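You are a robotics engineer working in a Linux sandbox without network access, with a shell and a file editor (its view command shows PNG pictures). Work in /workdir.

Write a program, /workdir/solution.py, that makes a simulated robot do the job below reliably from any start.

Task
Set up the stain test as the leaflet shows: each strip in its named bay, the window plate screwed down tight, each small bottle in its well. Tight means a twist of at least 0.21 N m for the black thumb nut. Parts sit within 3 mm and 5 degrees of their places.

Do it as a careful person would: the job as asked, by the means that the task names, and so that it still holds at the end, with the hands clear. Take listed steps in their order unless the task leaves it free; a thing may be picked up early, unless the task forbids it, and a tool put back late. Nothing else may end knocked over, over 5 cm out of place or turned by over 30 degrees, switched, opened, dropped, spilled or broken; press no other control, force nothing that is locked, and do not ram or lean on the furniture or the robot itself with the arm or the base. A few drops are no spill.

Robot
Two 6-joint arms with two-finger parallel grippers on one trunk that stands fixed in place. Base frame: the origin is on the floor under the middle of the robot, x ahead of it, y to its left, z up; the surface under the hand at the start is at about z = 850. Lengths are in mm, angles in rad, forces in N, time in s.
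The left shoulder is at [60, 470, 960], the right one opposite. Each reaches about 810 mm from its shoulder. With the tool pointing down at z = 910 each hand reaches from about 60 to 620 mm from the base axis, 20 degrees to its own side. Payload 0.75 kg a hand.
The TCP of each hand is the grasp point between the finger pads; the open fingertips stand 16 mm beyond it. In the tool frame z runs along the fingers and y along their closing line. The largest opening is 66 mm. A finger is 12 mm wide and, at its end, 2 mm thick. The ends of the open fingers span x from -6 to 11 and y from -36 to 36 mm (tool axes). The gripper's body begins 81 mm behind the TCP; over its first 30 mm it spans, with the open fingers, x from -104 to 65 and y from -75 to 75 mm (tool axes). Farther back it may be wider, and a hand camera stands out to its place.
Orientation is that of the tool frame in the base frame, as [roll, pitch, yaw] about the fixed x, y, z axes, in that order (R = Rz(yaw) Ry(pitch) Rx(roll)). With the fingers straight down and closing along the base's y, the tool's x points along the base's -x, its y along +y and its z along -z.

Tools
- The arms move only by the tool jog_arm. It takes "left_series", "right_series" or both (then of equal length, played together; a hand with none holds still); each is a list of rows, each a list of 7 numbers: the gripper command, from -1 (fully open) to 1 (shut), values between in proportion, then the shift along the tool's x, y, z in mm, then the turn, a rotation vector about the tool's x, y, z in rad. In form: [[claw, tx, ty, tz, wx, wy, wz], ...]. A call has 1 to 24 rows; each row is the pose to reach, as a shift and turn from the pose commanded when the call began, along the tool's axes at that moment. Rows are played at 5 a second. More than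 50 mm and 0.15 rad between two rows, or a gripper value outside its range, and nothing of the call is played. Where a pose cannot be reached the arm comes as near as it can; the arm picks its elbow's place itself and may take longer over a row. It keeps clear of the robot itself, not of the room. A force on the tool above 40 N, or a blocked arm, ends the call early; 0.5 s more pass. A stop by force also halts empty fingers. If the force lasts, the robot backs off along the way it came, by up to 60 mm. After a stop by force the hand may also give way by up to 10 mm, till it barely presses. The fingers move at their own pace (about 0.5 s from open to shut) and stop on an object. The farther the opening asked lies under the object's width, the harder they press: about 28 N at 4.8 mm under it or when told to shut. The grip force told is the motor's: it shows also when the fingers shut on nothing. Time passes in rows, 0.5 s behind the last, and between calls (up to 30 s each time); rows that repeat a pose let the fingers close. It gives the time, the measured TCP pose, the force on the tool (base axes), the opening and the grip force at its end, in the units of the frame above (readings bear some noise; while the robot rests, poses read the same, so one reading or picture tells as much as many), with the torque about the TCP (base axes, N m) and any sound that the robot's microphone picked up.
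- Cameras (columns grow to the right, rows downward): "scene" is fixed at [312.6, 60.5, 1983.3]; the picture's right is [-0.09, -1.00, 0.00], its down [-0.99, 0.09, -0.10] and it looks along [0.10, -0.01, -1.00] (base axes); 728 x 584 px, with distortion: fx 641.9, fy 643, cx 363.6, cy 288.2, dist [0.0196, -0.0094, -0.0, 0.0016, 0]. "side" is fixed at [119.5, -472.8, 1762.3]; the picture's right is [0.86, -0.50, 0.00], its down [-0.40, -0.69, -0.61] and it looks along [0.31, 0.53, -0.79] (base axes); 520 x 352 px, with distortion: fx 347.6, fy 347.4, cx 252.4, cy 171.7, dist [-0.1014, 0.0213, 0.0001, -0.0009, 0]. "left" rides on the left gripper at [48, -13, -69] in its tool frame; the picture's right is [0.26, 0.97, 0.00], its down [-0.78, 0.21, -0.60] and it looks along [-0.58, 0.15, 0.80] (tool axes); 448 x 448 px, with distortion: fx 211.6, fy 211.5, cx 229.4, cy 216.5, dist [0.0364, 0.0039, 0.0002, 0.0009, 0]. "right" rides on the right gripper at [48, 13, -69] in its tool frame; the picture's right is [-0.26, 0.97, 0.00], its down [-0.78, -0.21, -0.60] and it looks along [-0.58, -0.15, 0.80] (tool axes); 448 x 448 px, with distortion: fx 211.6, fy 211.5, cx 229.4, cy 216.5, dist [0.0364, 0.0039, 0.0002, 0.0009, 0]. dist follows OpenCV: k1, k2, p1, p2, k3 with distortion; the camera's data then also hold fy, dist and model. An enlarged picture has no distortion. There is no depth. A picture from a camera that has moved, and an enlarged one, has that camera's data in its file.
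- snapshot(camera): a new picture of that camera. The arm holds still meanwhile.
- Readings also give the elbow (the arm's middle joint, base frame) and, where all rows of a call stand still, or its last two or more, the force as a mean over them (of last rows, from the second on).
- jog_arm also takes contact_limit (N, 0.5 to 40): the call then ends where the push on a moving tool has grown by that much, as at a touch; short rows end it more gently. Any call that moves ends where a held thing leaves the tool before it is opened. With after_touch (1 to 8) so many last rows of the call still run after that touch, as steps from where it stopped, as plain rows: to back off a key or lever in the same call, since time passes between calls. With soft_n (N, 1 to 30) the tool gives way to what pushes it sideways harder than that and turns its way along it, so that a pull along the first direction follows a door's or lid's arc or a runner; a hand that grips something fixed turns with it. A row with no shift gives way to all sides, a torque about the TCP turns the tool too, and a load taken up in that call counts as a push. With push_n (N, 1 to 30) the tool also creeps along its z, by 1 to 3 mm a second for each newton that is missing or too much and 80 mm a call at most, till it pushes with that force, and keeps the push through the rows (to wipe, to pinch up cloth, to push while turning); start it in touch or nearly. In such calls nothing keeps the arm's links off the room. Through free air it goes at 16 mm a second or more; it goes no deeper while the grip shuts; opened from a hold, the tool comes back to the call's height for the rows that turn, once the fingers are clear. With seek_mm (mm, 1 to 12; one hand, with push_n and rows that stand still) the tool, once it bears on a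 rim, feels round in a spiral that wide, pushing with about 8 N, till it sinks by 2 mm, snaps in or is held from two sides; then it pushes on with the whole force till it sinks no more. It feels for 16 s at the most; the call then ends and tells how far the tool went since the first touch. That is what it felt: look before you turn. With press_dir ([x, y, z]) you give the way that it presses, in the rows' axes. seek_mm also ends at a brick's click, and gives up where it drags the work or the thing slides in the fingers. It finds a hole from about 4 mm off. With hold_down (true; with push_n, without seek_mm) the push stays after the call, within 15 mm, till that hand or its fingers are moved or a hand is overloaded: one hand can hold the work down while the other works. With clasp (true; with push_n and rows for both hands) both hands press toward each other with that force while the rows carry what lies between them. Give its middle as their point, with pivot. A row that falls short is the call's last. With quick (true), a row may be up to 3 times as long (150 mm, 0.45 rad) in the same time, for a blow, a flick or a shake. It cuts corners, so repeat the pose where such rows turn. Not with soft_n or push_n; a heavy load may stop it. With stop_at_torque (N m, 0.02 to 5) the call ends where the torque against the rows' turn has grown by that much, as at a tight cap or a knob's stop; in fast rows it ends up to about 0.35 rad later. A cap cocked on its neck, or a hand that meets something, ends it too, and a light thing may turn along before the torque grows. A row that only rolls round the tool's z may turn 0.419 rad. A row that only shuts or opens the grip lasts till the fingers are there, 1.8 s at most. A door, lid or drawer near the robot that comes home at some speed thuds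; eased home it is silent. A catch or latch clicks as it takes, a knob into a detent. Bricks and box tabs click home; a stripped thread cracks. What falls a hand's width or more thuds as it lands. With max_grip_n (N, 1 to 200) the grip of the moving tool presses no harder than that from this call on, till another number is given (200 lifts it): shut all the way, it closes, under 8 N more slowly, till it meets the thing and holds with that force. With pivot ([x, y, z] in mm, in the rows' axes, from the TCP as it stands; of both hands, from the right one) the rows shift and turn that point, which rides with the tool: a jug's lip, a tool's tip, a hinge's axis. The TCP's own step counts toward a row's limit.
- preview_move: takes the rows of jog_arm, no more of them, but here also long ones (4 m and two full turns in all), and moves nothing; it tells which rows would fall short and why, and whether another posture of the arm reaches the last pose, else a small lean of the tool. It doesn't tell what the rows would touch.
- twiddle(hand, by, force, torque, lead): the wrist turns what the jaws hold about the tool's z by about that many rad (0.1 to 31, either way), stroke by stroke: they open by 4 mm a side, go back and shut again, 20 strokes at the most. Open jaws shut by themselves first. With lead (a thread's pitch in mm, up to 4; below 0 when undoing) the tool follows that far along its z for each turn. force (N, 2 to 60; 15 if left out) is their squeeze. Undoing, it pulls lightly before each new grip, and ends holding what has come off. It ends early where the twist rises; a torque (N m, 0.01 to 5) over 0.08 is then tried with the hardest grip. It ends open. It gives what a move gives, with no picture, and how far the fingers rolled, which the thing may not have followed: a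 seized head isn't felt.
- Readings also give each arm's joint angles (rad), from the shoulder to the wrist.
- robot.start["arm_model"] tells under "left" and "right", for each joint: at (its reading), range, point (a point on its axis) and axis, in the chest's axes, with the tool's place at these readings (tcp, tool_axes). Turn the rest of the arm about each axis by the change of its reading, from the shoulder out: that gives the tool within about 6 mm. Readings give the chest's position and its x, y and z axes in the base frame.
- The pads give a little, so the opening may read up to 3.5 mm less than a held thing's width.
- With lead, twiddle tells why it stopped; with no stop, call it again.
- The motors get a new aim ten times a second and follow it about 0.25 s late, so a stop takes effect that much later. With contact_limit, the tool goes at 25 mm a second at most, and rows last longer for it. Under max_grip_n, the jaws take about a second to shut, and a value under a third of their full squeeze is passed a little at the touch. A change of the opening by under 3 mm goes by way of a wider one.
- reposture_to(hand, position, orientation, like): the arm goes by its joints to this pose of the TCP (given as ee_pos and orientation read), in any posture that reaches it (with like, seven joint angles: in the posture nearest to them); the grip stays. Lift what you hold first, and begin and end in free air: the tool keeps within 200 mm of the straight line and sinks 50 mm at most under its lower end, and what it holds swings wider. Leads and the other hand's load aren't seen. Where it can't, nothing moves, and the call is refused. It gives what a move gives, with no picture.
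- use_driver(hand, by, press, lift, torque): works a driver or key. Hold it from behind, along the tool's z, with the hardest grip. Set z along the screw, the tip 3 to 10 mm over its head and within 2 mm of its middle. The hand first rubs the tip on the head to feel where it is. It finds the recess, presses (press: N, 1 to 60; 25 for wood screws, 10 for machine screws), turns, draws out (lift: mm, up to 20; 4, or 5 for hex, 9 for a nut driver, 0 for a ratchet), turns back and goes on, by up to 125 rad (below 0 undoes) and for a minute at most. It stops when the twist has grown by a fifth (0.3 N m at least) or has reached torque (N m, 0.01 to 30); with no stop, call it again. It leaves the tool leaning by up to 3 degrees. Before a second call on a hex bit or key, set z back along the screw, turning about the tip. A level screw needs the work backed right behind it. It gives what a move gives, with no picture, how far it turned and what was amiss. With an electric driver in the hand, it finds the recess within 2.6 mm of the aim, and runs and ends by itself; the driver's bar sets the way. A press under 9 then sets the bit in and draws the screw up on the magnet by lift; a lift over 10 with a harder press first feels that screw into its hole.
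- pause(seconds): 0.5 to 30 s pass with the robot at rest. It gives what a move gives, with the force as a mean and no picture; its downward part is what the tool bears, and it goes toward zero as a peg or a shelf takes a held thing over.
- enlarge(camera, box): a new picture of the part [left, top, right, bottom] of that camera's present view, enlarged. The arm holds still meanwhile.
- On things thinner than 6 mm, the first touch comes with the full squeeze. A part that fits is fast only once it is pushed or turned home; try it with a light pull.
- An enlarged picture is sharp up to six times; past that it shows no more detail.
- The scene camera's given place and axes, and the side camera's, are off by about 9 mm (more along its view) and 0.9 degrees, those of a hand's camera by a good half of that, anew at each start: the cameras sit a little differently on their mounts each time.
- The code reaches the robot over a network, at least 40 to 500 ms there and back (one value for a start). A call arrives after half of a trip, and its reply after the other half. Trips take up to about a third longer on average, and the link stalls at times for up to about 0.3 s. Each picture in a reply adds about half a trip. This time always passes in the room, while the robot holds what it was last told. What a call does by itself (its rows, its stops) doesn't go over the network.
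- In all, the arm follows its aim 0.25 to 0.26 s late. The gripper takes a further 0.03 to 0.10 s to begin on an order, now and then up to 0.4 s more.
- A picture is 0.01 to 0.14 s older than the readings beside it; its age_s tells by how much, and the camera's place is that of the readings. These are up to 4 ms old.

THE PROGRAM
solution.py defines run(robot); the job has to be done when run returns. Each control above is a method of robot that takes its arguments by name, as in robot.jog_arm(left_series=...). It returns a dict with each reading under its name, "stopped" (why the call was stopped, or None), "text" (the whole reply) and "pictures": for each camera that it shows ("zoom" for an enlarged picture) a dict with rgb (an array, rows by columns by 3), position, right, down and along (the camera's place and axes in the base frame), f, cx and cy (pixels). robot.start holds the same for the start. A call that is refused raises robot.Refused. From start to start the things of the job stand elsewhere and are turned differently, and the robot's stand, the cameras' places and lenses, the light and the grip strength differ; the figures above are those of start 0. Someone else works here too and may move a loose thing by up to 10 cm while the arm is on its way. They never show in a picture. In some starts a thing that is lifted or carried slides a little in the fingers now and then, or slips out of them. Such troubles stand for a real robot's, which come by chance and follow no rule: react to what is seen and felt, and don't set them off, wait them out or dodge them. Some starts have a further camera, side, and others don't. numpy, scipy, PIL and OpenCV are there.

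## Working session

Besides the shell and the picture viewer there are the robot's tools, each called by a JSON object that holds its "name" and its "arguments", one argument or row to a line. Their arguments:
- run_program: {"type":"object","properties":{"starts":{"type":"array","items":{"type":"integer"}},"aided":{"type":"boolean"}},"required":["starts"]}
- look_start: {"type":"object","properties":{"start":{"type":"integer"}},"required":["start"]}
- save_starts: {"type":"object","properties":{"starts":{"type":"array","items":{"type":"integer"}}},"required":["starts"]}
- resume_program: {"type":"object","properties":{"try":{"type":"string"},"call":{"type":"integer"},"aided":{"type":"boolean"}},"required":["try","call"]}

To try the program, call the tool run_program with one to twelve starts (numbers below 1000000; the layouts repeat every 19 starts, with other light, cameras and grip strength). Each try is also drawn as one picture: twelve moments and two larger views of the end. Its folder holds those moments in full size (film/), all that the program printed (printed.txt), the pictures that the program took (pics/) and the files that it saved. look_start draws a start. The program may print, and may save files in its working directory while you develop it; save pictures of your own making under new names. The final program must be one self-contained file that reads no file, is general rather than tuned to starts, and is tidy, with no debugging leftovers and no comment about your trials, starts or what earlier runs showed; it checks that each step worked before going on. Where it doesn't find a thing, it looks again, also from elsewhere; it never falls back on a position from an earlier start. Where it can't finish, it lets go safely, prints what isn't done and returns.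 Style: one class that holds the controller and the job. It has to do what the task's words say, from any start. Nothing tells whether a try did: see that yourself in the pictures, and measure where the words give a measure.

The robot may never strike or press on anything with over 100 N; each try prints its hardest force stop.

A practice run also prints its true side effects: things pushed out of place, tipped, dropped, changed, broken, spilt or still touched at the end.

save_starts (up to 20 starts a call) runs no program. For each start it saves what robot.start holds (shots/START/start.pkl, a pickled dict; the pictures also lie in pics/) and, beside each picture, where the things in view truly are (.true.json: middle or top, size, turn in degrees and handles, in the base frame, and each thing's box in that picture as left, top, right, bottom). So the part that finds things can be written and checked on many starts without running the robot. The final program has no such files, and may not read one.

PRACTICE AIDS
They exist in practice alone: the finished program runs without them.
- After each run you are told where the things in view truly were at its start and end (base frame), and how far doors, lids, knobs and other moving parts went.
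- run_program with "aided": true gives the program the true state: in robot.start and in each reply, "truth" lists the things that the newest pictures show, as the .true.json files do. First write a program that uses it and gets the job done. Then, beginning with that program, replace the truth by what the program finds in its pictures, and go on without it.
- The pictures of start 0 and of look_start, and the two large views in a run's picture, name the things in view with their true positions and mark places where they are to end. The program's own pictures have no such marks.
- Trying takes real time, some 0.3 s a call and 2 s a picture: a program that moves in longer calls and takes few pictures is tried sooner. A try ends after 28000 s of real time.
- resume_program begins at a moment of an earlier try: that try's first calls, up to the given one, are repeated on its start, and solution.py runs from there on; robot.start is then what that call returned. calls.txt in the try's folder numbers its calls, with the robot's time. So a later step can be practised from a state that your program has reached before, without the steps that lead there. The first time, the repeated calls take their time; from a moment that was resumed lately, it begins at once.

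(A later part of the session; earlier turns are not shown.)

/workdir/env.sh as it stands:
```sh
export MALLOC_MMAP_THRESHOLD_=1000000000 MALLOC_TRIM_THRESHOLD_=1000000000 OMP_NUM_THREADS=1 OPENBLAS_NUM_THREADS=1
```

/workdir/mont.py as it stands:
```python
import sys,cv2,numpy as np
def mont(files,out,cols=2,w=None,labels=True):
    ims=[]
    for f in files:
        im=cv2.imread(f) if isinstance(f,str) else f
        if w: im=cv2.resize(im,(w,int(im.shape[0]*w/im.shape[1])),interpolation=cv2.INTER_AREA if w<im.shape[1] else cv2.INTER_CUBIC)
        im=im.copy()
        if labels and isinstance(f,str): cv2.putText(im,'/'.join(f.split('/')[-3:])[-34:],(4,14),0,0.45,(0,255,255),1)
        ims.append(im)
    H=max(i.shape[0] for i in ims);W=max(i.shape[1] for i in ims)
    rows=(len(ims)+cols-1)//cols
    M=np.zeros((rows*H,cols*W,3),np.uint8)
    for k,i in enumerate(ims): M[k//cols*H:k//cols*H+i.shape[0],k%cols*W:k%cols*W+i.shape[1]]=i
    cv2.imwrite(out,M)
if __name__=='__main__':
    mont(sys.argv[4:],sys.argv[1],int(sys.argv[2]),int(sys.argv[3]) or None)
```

```bash
cd /workdir && cat dev.py ba.py t1.py t3.py t6.py t8.py; cat t5.py
```

```text
import json,glob,pickle,os,time
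import numpy as np
np.set_printoptions(precision=2,suppress=True,linewidth=200)
for _f in sorted(glob.glob('/workdir/src/[a-e]_*.py')): exec(compile(open(_f).read(),_f,'exec'))
from mont import mont
def loadpic(f):
    p=json.load(open(f[:-4]+'.json')); p['rgb']=cv2.imread(f)[...,::-1].copy(); return p
def loadview(f): return make_view(loadpic(f))
def draw(view,bodies,others=(),k=2,im=None):
    if im is None: im=cv2.resize(view.rgb[...,::-1],None,fx=k,fy=k,interpolation=cv2.INTER_CUBIC)
    s=outline_samples(view,bodies,others)
    if len(s.points):
        o,m,_,_=find_edges(view,s,np.eye(4),4)
        for p,oo,mm in zip(project(view,s.points)[0],o,m):
            cv2.circle(im,tuple(int(v) for v in np.round(((p+.5)*k-.5)*16)),16,(0,255,0) if abs(oo)<1.3 and mm>2 else (0,0,255),-1,cv2.LINE_AA,4)
    return im
from dev import *
def rows_of(bodies):
    return np.vstack([np.c_[apply(T,p.edges[:,:3]),p.edges[:,10]] for sh,T in bodies for p in sh])
def adjust(groups,g,free,sd,iters=4,reach=4,verbose=True):
    """groups: Record(items=[(view,builder(g)->bodies,others)],D,centre,cov); g dict. 'bias' = px growth of dark"""
    g=dict(g); g0=dict(g)
    for it in range(iters):
        n=len(free); H=np.diag([1/sd**2]*n); b=np.array([(g0[k]-g[k])/sd**2 for k in free]); keep=[];sh=[];res=[]
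        cache={}
        for G in groups:
            Js=[];os_=[];ws=[]
            for v,build,others in G.items:
                if id(build) not in cache:
                    B=build(g); base=rows_of(B); dd=[]
                    for k in free:
                        for e in (1e-4,-1e-4):
                            r=rows_of(build({**g,k:g[k]+e}))
                            if r.shape==base.shape: break
                        dd.append((r-base)/e)
                    cache[id(build)]=B,np.array(dd)
                B,dd=cache[id(build)]
                s=outline_samples(v,[(a,G.D@T) for a,T in B],others,limit=500)
                if len(s.points)<5: continue
                o,m,P,N=find_edges(v,s,np.eye(4),reach)
                d=dd[:,s.index]
                Jg=np.einsum('knc,nc->nk',d[...,:3]@G.D[:3,:3].T,N)+d[...,3].T*norm(N,axis=1)[:,None]
                if 'bias' in free:
                    dark=-np.sign(s.colour.sum(1))*(np.abs(norm(s.colour,axis=1)-1)<.01); Jg[:,free.index('bias')]=dark; o=o-g['bias']*dark
                Js.append(np.c_[Jg,N,np.cross(P-apply(G.D,G.centre),N)]);os_.append(o);ws.append(np.clip((m-1.2)/5,0,1)/(1+(o/(reach/3))**2)**2/(0.25+len(o)/60))
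                res+=list(o[m>2]); sh.append(np.mean((np.abs(o)<1.3)&(m>2)))
            if not Js: continue
            J=np.vstack(Js);o=np.concatenate(os_);w=np.concatenate(ws)
            A=J.T@(J*w[:,None]);c=J.T@(w*o);pr=inv(G.cov);A[n:,n:]+=pr;c[n:]-=pr@twist_of(G.D,G.centre)
            Ki=inv(A[n:,n:]);H+=A[:n,:n]-A[:n,n:]@Ki@A[n:,:n];b+=c[:n]-A[:n,n:]@Ki@c[n:];keep.append((G,Ki,A[n:,:n],c[n:]))
        x=np.linalg.solve(H,b)
        for k,d in zip(free,x): g[k]+=d
        for G,Ki,B_,c in keep: G.D=motion(Ki@(c-B_@x),apply(G.D,G.centre))@G.D
        if verbose: print('it',it,'share %.3f med %.2f'%(np.mean(sh),np.median(np.abs(res))))
    print({k:'%.2f+-%.2f'%(g[k],s) for k,s in zip(free,np.sqrt(np.diag(inv(H))))})
    return g
def pose_of(r,h): return frame(Rotation.from_euler('xyz',r[h+'_orientation']).as_matrix(),r[h+'_ee_pos'])
MOUNT={h:frame(np.array([[s*.2556,.9668,0],[-.7755,s*.205,-.597],[-.5772,s*.1526,.8022]]).T,[48,-s*13,-70]) for h,s in(('left',1),('right',-1))}
for h in MOUNT:
    u,_,vt=np.linalg.svd(MOUNT[h][:3,:3]); MOUNT[h][:3,:3]=u@vt
def run_pics(run):
    """[(call, kwargs, last readings, view)]"""
    L=pickle.load(open(run+'/log.pkl','rb')); fs=[f for f in sorted(glob.glob(run+'/pics/*.png')) if '/000_' not in f]; out=[];last=None
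    for n,k,r,c in L:
        if 'left_ee_pos' in r: last=r;cmd=c
        if n in('snapshot','enlarge'): out.append((n,k,last,fs[len(out)],cmd))
    assert len(out)==len(fs)
    return out
from dev import *
G0=dict(H=38,LX=140,LY=440,bev=2,fh=6,FX=116,FY=216,BX=101.5,BY=51.5,P=75,rx=21,ry=185,ro=28.5,ri=23.5,rh=18,sy=126)
def plank(g):
    g=Record(**g)
    return [prism('wood',box_outline(0,0,g.LX,g.LY),0,g.H,bevel=g.bev,step=5.01),
      prism('black',box_outline(0,0,g.FX,g.FY),g.H,g.H+g.fh,[box_outline(0,y,g.BX,g.BY) for y in (g.P,0,-g.P)],step=3.01),
      prism('red',round_outline(g.rx,g.ry,g.ro),g.H,g.H+g.rh,[round_outline(g.rx,g.ry,g.ri)]),
      prism('yellow',round_outline(g.rx,-g.ry,g.ro),g.H,g.H+g.rh,[round_outline(g.rx,-g.ry,g.ri)])]+[prism('steel',round_outline(0,s*g.sy,4),g.H,88,use_edges=False) for s in (1,-1)]
if __name__=='__main__':
  ims=[]
  for st,xy in [(8,(460,-10)),(9,(560,-110)),(0,(510,40)),(17,(510,-10))]:
    fs=sorted(glob.glob(f'runs/004_start{st}/pics/*_zoom.png'))
    for k in (0,12):
        vs=[loadview(f) for f in fs[k:k+4]]
        B=[(plank(G0),flat(*xy,850))]
        t=time.time()
        r=fit(vs[:1],B,[],[*xy,890],spread(14,1.2))
        B=[(B[0][0],r.D@B[0][1])]
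        r2=fit(vs[1:],B,[],[*xy,890],spread(3,1))
        B=[(B[0][0],r2.D@B[0][1])]
        print(st,k,r.twist[:3],r.twist[3:]/DEG,r.share,r2.share,r2.count,time.time()-t)
        if st==8: ims+=[draw(vs[1],B,k=1),draw(vs[3],B,k=1)]
  mont(ims,'v/a.png',2)
from ba import *
F0=dict(tz=16,tx0=-5,tx1=5,ty0=0,ty1=2,bx0=-22.3,bx1=17,by0=6.8,by1=25,cy0=5.1,cy1=22.2,ty2=2,bias=0)
def fingers(g,w):
    g=Record(**g); out=[]
    for s in(1,-1):
        m=np.array([1,s,1]);o=np.array([0,w/2,0])
        tip=[[g.tx0,g.ty0,g.tz],[g.tx1,g.ty0,g.tz],[g.tx1,g.ty1,g.tz],[g.tx0,g.ty2,g.tz]]
        base=[[g.bx0,g.by0,-55],[g.bx1,g.cy0,-38],[g.bx1,g.cy1,-38],[g.bx0,g.by1,-55]]
        out.append(wedge('finger',(tip+o)*m,(base+o)*m))
        out.append(hull('finger',(np.array([[x,y,z] for x,z in[(17,-38),(22,-45),(22,-56),(19,-81),(-23,-81),(-24,-58),(-15,-52)] for y in(5,25)])+o)*m))
    return [(out,np.eye(4))]
if __name__=='__main__':
  groups=[];bs={}
  def builder(w):
    w=round(w*2)/2 if w<60 else 66
    if w not in bs: bs[w]=lambda g:fingers(g,w)
    return bs[w]
  for st in range(19):
    d=pickle.load(open(f'shots/{st}/start.pkl','rb'))
    for h in('left','right'):
        v=make_view(d['pictures'][h]);v.pose=MOUNT[h]
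        items=[(v,builder(66),[])]
        if st in(0,9,17):
            for n,k,r,f,c in run_pics(f'runs/005_start{st}'):
                w=r[h+'_gripper_width']
                if k.get('camera')==h and w>5:
                    v=loadview(f);v.pose=MOUNT[h];items.append((v,builder(w),[]))
        r=fit([items[0][0]],fingers(F0,66),[],[0,0,0],spread(3,0.4))
        groups.append(Record(items=items,D=r.D,centre=MOUNT[h][:3,3],cov=spread(3,0.35),st=st,h=h))
  g=adjust(groups,F0,['tx0','tx1','ty1','ty2','bx0','bx1','by0','by1','cy0','cy1','bias'],2,iters=4,reach=6)
  g=adjust(groups,g,['tx0','tx1','ty1','ty2','bx0','bx1','by0','by1','cy0','cy1','bias'],2,iters=4,reach=3)
  tw=np.array([twist_of(G.D,G.centre) for G in groups]);tw[:,3:]/=DEG
  print(tw.mean(0),tw.std(0));print(tw[::2].mean(0),tw[1::2].mean(0))
  pickle.dump((g,{(G.st,G.h):G.D for G in groups}),open('fing.pkl','wb'))
  ims=[]
  for G in groups[18:20]+groups[34:35]:
    for v,b,o in (G.items[1],G.items[6]): ims.append(draw(v,[(a,G.D@T) for a,T in b(g)],k=1.15))
  mont(ims,'v/a.png',3)
from ba import *
from t1 import plank,G0
GP={**G0,'H':39.5,'bev':3.5,'fh':5,'FY':215,'BX':101,'BY':51,'rx':20,'ro':27.8,'ri':23.5,'rh':16}
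O=dict(sb=1.5,SX=50,SY=100,PL=284,PW=50,hy=126,hr=5.2,wr=16,wy=75,nr=16,n0=6,nb=0.3,br=22.5,bh=98,bb=4,bb2=9,cr=17,c0=103,c1=116,zr=4,bias=0)
def shape(n,g):
    g=Record(**g)
    if 'strip' in n: return [prism(n.split()[0],box_outline(0,0,g.SX,g.SY),0,25,bevel=g.sb)]
    if 'plate' in n: return [prism('metal',box_outline(0,0,g.PL,g.PW),0,8,[round_outline(s*g.hy,0,g.hr,16) for s in(1,-1)]+[round_outline(s*g.wy,0,g.wr) for s in(1,0,-1)],top_only=True)]
    if 'nut' in n: return [prism('black',round_outline(0,0,g.nr,10),g.n0,18,bevel=g.nb,step=2.1),prism('black',round_outline(0,0,8,16),0,g.n0,use_edges=False)]
    c='red' if 'ketchup' in n else 'yellow'
    return [prism(c,round_outline(0,0,g.br),0,g.bh,bevel=g.bb),prism(c,round_outline(0,0,g.cr),g.c0-8,g.c1,bevel=1),prism(c,round_outline(0,0,g.zr,16),g.c1,140,use_edges=False)]
if __name__=='__main__':
  groups=[];ims=[]
  for st in (8,9,0,17):
    P=run_pics(f'runs/004_start{st}'); z=[p for p in P if p[0]=='enlarge']
    tr=json.load(open(f'shots/{st}/pics/000_scene.true.json'))['things']
    c=np.array([t for t in tr if 'plank' in t['name']][0]['centre']);B=[(plank(GP),flat(c[0],c[1],850))]
    vs=[]
    for k in (0,12):
        w=[loadview(p[3]) for p in z[k:k+12]]
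        r=fit(w[:1],B,[],c,spread(14,1.2));D=fit(w[1:4],[(B[0][0],r.D@B[0][1])],[],c,spread(3,.5)).D@r.D
        for v in w: v.pose=inv(D)@v.pose
        vs+=w[4:]
    for t in tr:
        n=t['name']
        if 'plank' in n or 'rest' in n or 'leaf' in n: continue
        W=flat(*t['centre'][:2],t['foot_top_z'][0],t['yaw']*DEG);build=lambda g,n=n,W=W:[(shape(n,g),W)]
        for half in(vs[:8],vs[8:]):
            v=min(half,key=lambda v:norm(project(v,t['centre'])[0]-v.size/2))
            r=fit([v],build(O),B,W[:3,3],spread([3,3,.3],[.1,.1,3]))
            if r.share>.5: groups.append(Record(items=[(v,build,B)],D=r.D,centre=W[:3,3],cov=spread([3,3,.7],[.1,.1,3]),n=n,st=st,k=half is vs[:8]))
            if st==8: print(n,'%.2f'%r.share,r.twist[:3],r.twist[5]/DEG)
  free=['sb','SX','SY','PL','PW','hy','hr','wr','wy','nr','n0','br','bh','bb','cr','c1']
  g=adjust(groups,O,free,2,iters=3,reach=7)
  g=adjust(groups,g,free,2,iters=2,reach=3)
  seen=set()
  for G in groups[::-1]:
    if G.st==8:
        v,b,o=G.items[0];im=draw(v,[(a,G.D@T) for a,T in b(g)],o,k=2);p=project(v,G.centre+[0,0,60 if 'bottle' in G.n else 10])[0]*2;s=130 if 'nut' in G.n else 340
        if 'plate' in G.n: p=project(v,apply(b(g)[0][1],[100,0,0]))[0]*2;s=200
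        if G.n.split()[0] in('pine','composite') or 'mustard' in G.n: continue
        ims.append(cv2.resize(cv2.getRectSubPix(im,(2*s,2*s),tuple(map(float,p))),(380,380)))
  mont(ims,'v/a.png',4)
from ba import *
from t6 import plank,GP
V={}
for st in range(19):
    d=pickle.load(open(f'shots/{st}/start.pkl','rb'))
    c=[t for t in json.load(open(f'shots/{st}/pics/000_scene.true.json'))['things'] if 'plank' in t['name']][0]['centre']
    for cam in('scene','side'):
        v=make_view(d['pictures'][cam]);B=[(plank(GP),flat(c[0],c[1],850))]
        r=fit([v],B,[],v.pose[:3,3],spread(8,.6))
        if r.share>.5: v.pose=inv(r.D)@v.pose
        v.pose[:2,3]-=c[:2];V[st,cam]=v
def octa(w=359,lean=10,x=-79,t=19,yaw=2):
    a=np.arange(8)*np.pi/4+np.pi/8;R=w/np.cos(np.pi/8)
    return [apply(frame(rot_z(yaw*DEG)@rot_y(lean*DEG),[x,890,1209]),np.c_[np.full(8,s*t),R*np.cos(a),R*np.sin(a)]) for s in(-1,1)]
def line(im,v,P,col,closed=False,k=1):
    P=np.array(P,float);P=np.vstack([P,P[:1]]) if closed else P
    Q=np.vstack([np.linspace(a,b,20) for a,b in zip(P,P[1:])]);u,z=project(v,Q)
    cv2.polylines(im,[np.int32(u[z>50]*k)],False,col,1,cv2.LINE_AA)
pickle.dump({k:(v.pose) for k,v in V.items()},open('cams.pkl','wb'))
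ims=[]
for key in[(4,'scene'),(11,'scene'),(18,'scene'),(16,'side'),(12,'side'),(9,'side')]:
    v=V[key];k=520/v.size[0];im=cv2.resize(v.rgb[...,::-1],None,fx=k,fy=k)
    for o in octa(): line(im,v,o,(0,255,0),True,k)
    line(im,v,[[-225,-900,850],[-225,900,850]],(0,0,255),k=k);line(im,v,[[290,-900,850],[290,900,850]],(0,0,255),k=k)
    ims.append(im)
mont(ims,'v/a.png',3)
def tri(obs):
    A=[];b=[]
    for key,u in obs:
        v=V[key];d=rays(v,np.array(u,float));P=np.eye(3)-np.outer(d,d);A.append(P);b.append(P@v.pose[:3,3])
    A=np.vstack(A);b=np.concatenate(b);x=np.linalg.lstsq(A,b,rcond=None)[0];return x,np.abs(A@x-b).max()
print('shelf corner',tri([((1,'scene'),(246,287)),((13,'scene'),(203,270)),((14,'scene'),(182,310)),((17,'scene'),(238,199)),((4,'scene'),(527,165))]))
for st,u in[(0,(700,334)),(8,(100,408)),(9,(600,475)),(15,(700,432)),(3,(700,328))]: print('edge',st,on_level(V[st,'scene'],np.array(u,float),850))
for st,u in[(0,(700,27)),(8,(700,37)),(9,(600,130)),(15,(100,47)),(6,(700,207))]: print('wall',st,on_level(V[st,'scene'],np.array(u,float),850))
for st,us in[(9,[(234,171),(477,233)]),(3,[(149,177),(388,134)]),(12,[(313,162),(541,213)]),(2,[(211,208),(418,182)])]: print('leaf',st,on_level(V[st,'scene'],np.array(us,float),850).ravel())
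from ba import *
import base0 as b0
D=pickle.load(open('hand.pkl','rb'))
def jac(h,q):
    T=b0.fk(h,q);return np.array([gap(T,b0.fk(h,q+1e-5*e))/1e-5 for e in np.eye(6)]).T
def feats(d,names):
    h=d['h'];q=b0.jq(d['r'],h);J=jac(h,q);T=d['read'];F=[];S=[]
    qc=b0.ik(h,d['cmd'])
    for n in names:
        if n=='joint': F.append(J);S+=[2*DEG]*6
        if n=='tool': F.append(np.kron(np.eye(2),T[:3,:3]));S+=[2]*3+[1*DEG]*3
        if n=='base': F.append(move_twist(b0.SH[h],T[:3,3]));S+=[5]*3+[1*DEG]*3
        if n=='tcp': F.append(np.eye(6));S+=[8]*3+[3*DEG]*3
        if n=='shift': F.append(np.eye(6)[:,:3]);S+=[8]*3
        if n=='sag':
            w=T[:3,3]-199.7*T[:3,2]
            lev=[np.hypot(*(w-b0.SH[h])[:2])/500,np.sin(q[1]+q[2])]
            F.append(np.c_[J[:,1]*lev[0],J[:,2]*lev[1],J[:,4]*J[2,4]/200,J[:,3]*J[2,3]/200]);S+=[2*DEG]*4
        if n=='gain': F.append(J*(q-np.array([q[0],.5,1,0,1.4,0])));S+=[.02]*6
        if n=='play': F.append(J*np.clip((qc-q)/np.array([.004,.02,.004,.004,.004,.004]),-1,1));S+=[.5*DEG]*6
        if n=='len':
            a=b0.Rz(q[0]);F.append(np.r_[np.c_[a@b0.Ry(q[1])@unit([60,0,300]),a@b0.Ry(q[1]+q[2])@UP],np.zeros((3,2))]);S+=[3,3]
    return np.hstack(F),np.array(S)
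for names in [['tcp'],['joint'],['joint','tool'],['joint','sag'],['joint','sag','tool'],['joint','base','tool'],['joint','sag','tool','base'],['joint','sag','tool','play'],['joint','sag','tool','gain'],['joint','sag','tool','base','play','gain','len']]:
    R=[];chi=[]
    for st in(8,9,0,17):
      for h in('left','right'):
        S=[d for d in D if d['st']==st and d['h']==h]
        A=[feats(d,names)[0] for d in S];sd=feats(S[0],names)[1];y=[gap(d['read'],d['true']) for d in S];W=[inv(d['cov']*.3+spread(.3,.05)) for d in S]
        H=np.diag(1/sd**2)+sum(a.T@w@a for a,w in zip(A,W));b=sum(a.T@w@v for a,w,v in zip(A,W,y))
        for a,w,v in zip(A,W,y):
            x=np.linalg.solve(H-a.T@w@a,b-a.T@w@v);R.append((v-a@x)/[1,1,1,DEG,DEG,DEG]);chi.append((v-a@x)@w@(v-a@x))
        x=np.linalg.solve(H,b)
        if names==['joint','sag','tool','play']: print(st,h,x[:6]/DEG,x[6:10]/DEG,x[10:13],x[13:16]/DEG,x[16:]/DEG)
    print(names,'LOO rms',np.sqrt(np.mean(np.square(R),0)),'med chi %.1f'%np.median(chi))
e=np.array([gap(d['read'],b0.fk(d['h'],b0.jq(d['r'],d['h']))) for d in D]);print('fk vs cam-read',e.mean(0)[:3],e.std(0)/[1,1,1,DEG,DEG,DEG])
e=np.array([gap(d['read'],pose_of(d['r'],d['h'])) for d in D]);print('ee vs cam-read',e.mean(0)[:3],e.std(0)/[1,1,1,DEG,DEG,DEG])
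e=np.array([gap(b0.fk(d['h'],b0.jq(d['r'],d['h'])),pose_of(d['r'],d['h'])) for d in D]);print('ee vs fk',e.mean(0)[:3],e.std(0)/[1,1,1,DEG,DEG,DEG])
for st in(8,9,0,17):
    for h in('left','right'):
        e=np.array([b0.ik(h,d['cmd'])-b0.jq(d['r'],h) for d in D if d['st']==st and d['h']==h])*1000;print(st,h,'cmd-q mrad max',e.max(0).round(),'min',e.min(0).round())
```

View /workdir/start0/pics/000_scene.png

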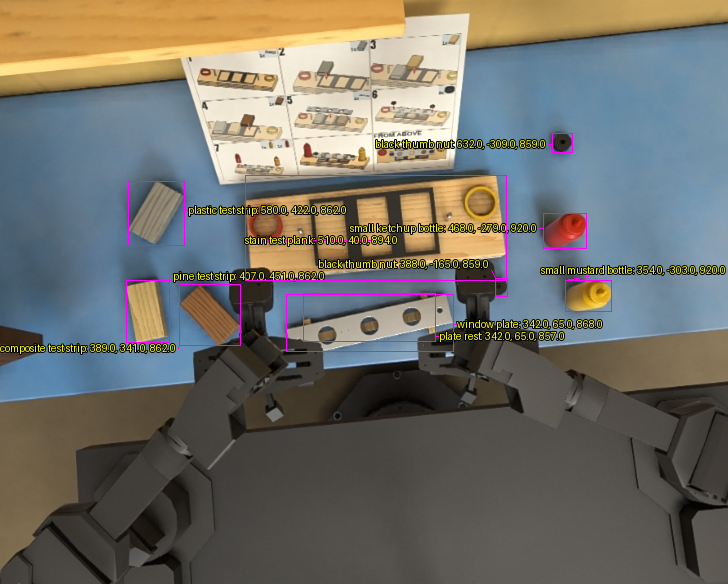

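```bash
cd /workdir && . ./env.sh && python3 - <<'E'
import json,numpy as np
for st in range(19):
    tr=json.load(open(f'shots/{st}/pics/000_scene.true.json'))['things']
    s=''
    for t in sorted(tr,key=lambda t:t['name']):
        n=t['name']
        if 'rest' in n: continue
        k={'black':'nut','composite':'com','pine':'pin','plastic':'pla','stain':'PLANK','window':'plate'}.get(n.split()[0],n.split()[1][:3] if len(n.split())>1 else n[:4])
        s+=f" {k}({t['centre'][0]:.0f},{t['centre'][1]:.0f}"+(f",{t['yaw']:.0f}" if k in('com','pin','pla','plate') else '')+')'
    print(st,s)
print(json.dumps(json.load(open('shots/0/pics/000_scene.true.json')))[:3000])
E
ls runs; rm -f v/a.png; python3 mont.py v/a.png 2 1100 shots/3/pics/000_side.png shots/16/pics/000_side.png shots/0/pics/000_left.png shots/0/pics/000_right.png
```

```text
0  nut(388,-165) nut(632,-309) com(389,341,129) pin(407,451,-84) pla(580,422,-124) ket(468,-279) mus(354,-303) PLANK(510,40) plate(342,65,-83)
1  nut(371,-226) nut(452,-429) com(356,190,138) pin(382,322,23) pla(591,269,103) ket(437,-326) mus(559,-532) PLANK(510,-60) plate(366,-35,-84)
2  nut(432,-482) nut(525,-424) com(354,318,20) pin(503,278,-13) pla(627,327,-40) ket(627,-380) mus(542,-344) PLANK(510,-60) plate(372,-89,-92)
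3  nut(323,-316) nut(535,-265) com(332,256,8) pin(375,372,-85) pla(514,343,-136) ket(398,-330) mus(402,-419) PLANK(510,40) plate(355,25,-95)
4  nut(319,-309) nut(293,-459) com(319,263,-138) pin(486,255,-116) pla(595,280,165) ket(398,-323) mus(535,-491) PLANK(665,-111) PLANK(460,-60) plate(311,5,-82)
5  nut(627,-490) nut(282,-382) com(665,281,-50) pin(388,274,14) pla(515,270,121) ket(352,-428) mus(505,-372) PLANK(657,-39) PLANK(460,-60) plate(294,-126,-84)
6  nut(316,-478) nut(547,-385) com(335,209,11) pin(397,354,-55) pla(591,345,-48) ket(458,-433) mus(338,-553) PLANK(668,-105) PLANK(460,-60) plate(300,-127,-85)
7  nut(396,-165) nut(435,-309) com(636,418,-34) pin(365,304,-12) pla(430,440,-40) ket(571,-250) mus(504,-402) PLANK(709,57) PLANK(510,40) plate(354,19,-84)
8  nut(331,-184) nut(390,-415) com(289,212,83) pin(338,350,-12) pla(498,303,-157) ket(478,-285) mus(379,-322) PLANK(670,16) PLANK(460,-10) plate(304,20,-92)
9  nut(588,-427) nut(385,-349) com(405,95,72) pin(492,272,-39) pla(640,206,-87) ket(521,-390) mus(602,-495) PLANK(560,-110) plate(408,-125,-85)
10  nut(361,-365) nut(360,-260) com(422,293,-91) pin(419,389,95) pla(581,346,-162) ket(611,-375) mus(470,-477) PLANK(709,-70) PLANK(510,-60) plate(367,40,-101)
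11  nut(286,-371) nut(510,-275) com(300,174,-2) pin(418,406,-139) pla(558,286,-155) ket(508,-369) mus(367,-363) PLANK(669,-93) PLANK(460,-10) plate(306,-136,-95)
12  nut(424,-258) nut(291,-297) com(319,331,-78) pin(558,422,-105) pla(317,462,-77) ket(322,-210) mus(378,-329) PLANK(653,13) PLANK(460,40) plate(310,-19,-92)
13  nut(465,-285) nut(509,-218) com(322,294,-13) pin(344,423,-72) pla(581,383,-44) ket(336,-407) mus(315,-328) PLANK(656,15) PLANK(460,40) plate(317,-71,-100)
14  nut(318,-316) nut(303,-385) com(321,234,-21) pin(360,369,-114) pla(497,297,-124) ket(566,-322) mus(423,-313) PLANK(653,17) PLANK(460,-10) plate(333,2,-90)
15  nut(350,-228) nut(441,-250) com(436,424,-17) pin(334,506,15) pla(600,331,-26) ket(538,-317) mus(310,-148) PLANK(657,-21) PLANK(460,90) plate(313,195,-84)
16  nut(577,-333) nut(366,-296) com(526,402,-96) pin(498,296,27) pla(645,322,-17) ket(397,-361) mus(516,-343) PLANK(510,-10) plate(350,-40,-99)
17  nut(394,-195) nut(533,-332) com(415,332,92) pin(627,386,95) pla(681,258,-107) ket(518,-471) mus(453,-357) PLANK(510,-10) plate(340,20,-96)
18  nut(355,-186) nut(676,-195) com(352,370,-106) pin(489,455,-135) pla(481,343,77) ket(430,-300) mus(392,-430) PLANK(717,61) PLANK(510,40) plate(333,76,-88)
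{"time_s": 0.0, "things": [{"name": "plastic test strip", "centre": [580.0, 422.0, 862.0], "size": [50.0, 100.0, 25.0], "yaw": -124.0, "tilt": 0, "foot_top_z": [850.0, 875.0], "box": [128, 181, 184, 245]}, {"name": "pine test strip", "centre": [407.0, 451.0, 862.0], "size": [50.0, 100.0, 25.0], "yaw": -84.0, "tilt": 0, "foot_top_z": [850.0, 875.0], "box": [126, 280, 169, 342]}, {"name": "composite test strip", "centre": [389.0, 341.0, 862.0], "size": [50.0, 100.0, 25.0], "yaw": 129.0, "tilt": 0, "foot_top_z": [850.0, 875.0], "box": [179, 284, 240, 345]}, {"name": "window plate", "centre": [342.0, 65.0, 868.0], "size": [284.0, 50.0, 8.0], "yaw": -83.0, "tilt": 0, "foot_top_z": [864.0, 872.0], "box": [286, 294, 453, 351]}, {"name": "small ketchup bottle", "centre": [468.0, -279.0, 920.0], "size": [45.0, 45.0, 140.0], "yaw": -46.0, "tilt": 0, "foot_top_z": [850.0, 990.0], "box": [543, 213, 586, 248]}, {"name": "small mustard bottle", "centre": [354.0, -303.0, 920.0], "size": [45.0, 45.0, 140.0], "yaw": -33.0, "tilt": 0, "foot_top_z": [850.0, 990.0], "box": [565, 280, 611, 311]}, {"name": "black thumb nut", "centre": [388.0, -165.0, 859.0], "size": [32.0, 30.0, 18.0], "yaw": 173.0, "tilt": 0, "foot_top_z": [850.0, 868.0], "box": [495, 278, 507, 296]}, {"name": "black thumb nut", "centre": [632.0, -309.0, 859.0], "size": [32.0, 30.0, 18.0], "yaw": -60.0, "tilt": 0, "foot_top_z": [850.0, 868.0], "box": [552, 133, 572, 152]}, {"name": "plate rest", "centre": [342.0, 65.0, 857.0], "size": [222.0, 70.0, 14.0], "yaw": -83.0, "tilt": 0, "foot_top_z": [850.0, 864.0], "box": [303, 293, 435, 341]}, {"name": "stain test plank", "centre": [510.0, 40.0, 894.0], "size": [440.0, 140.0, 88.0], "yaw": -90.0, "tilt": 0, "foot_top_z": [850.0, 938.0], "box": [245, 175, 506, 280]}]}
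002_start9
003_start8
004_start0
004_start17
004_start8
004_start9
005_start0
005_start17
005_start9
```

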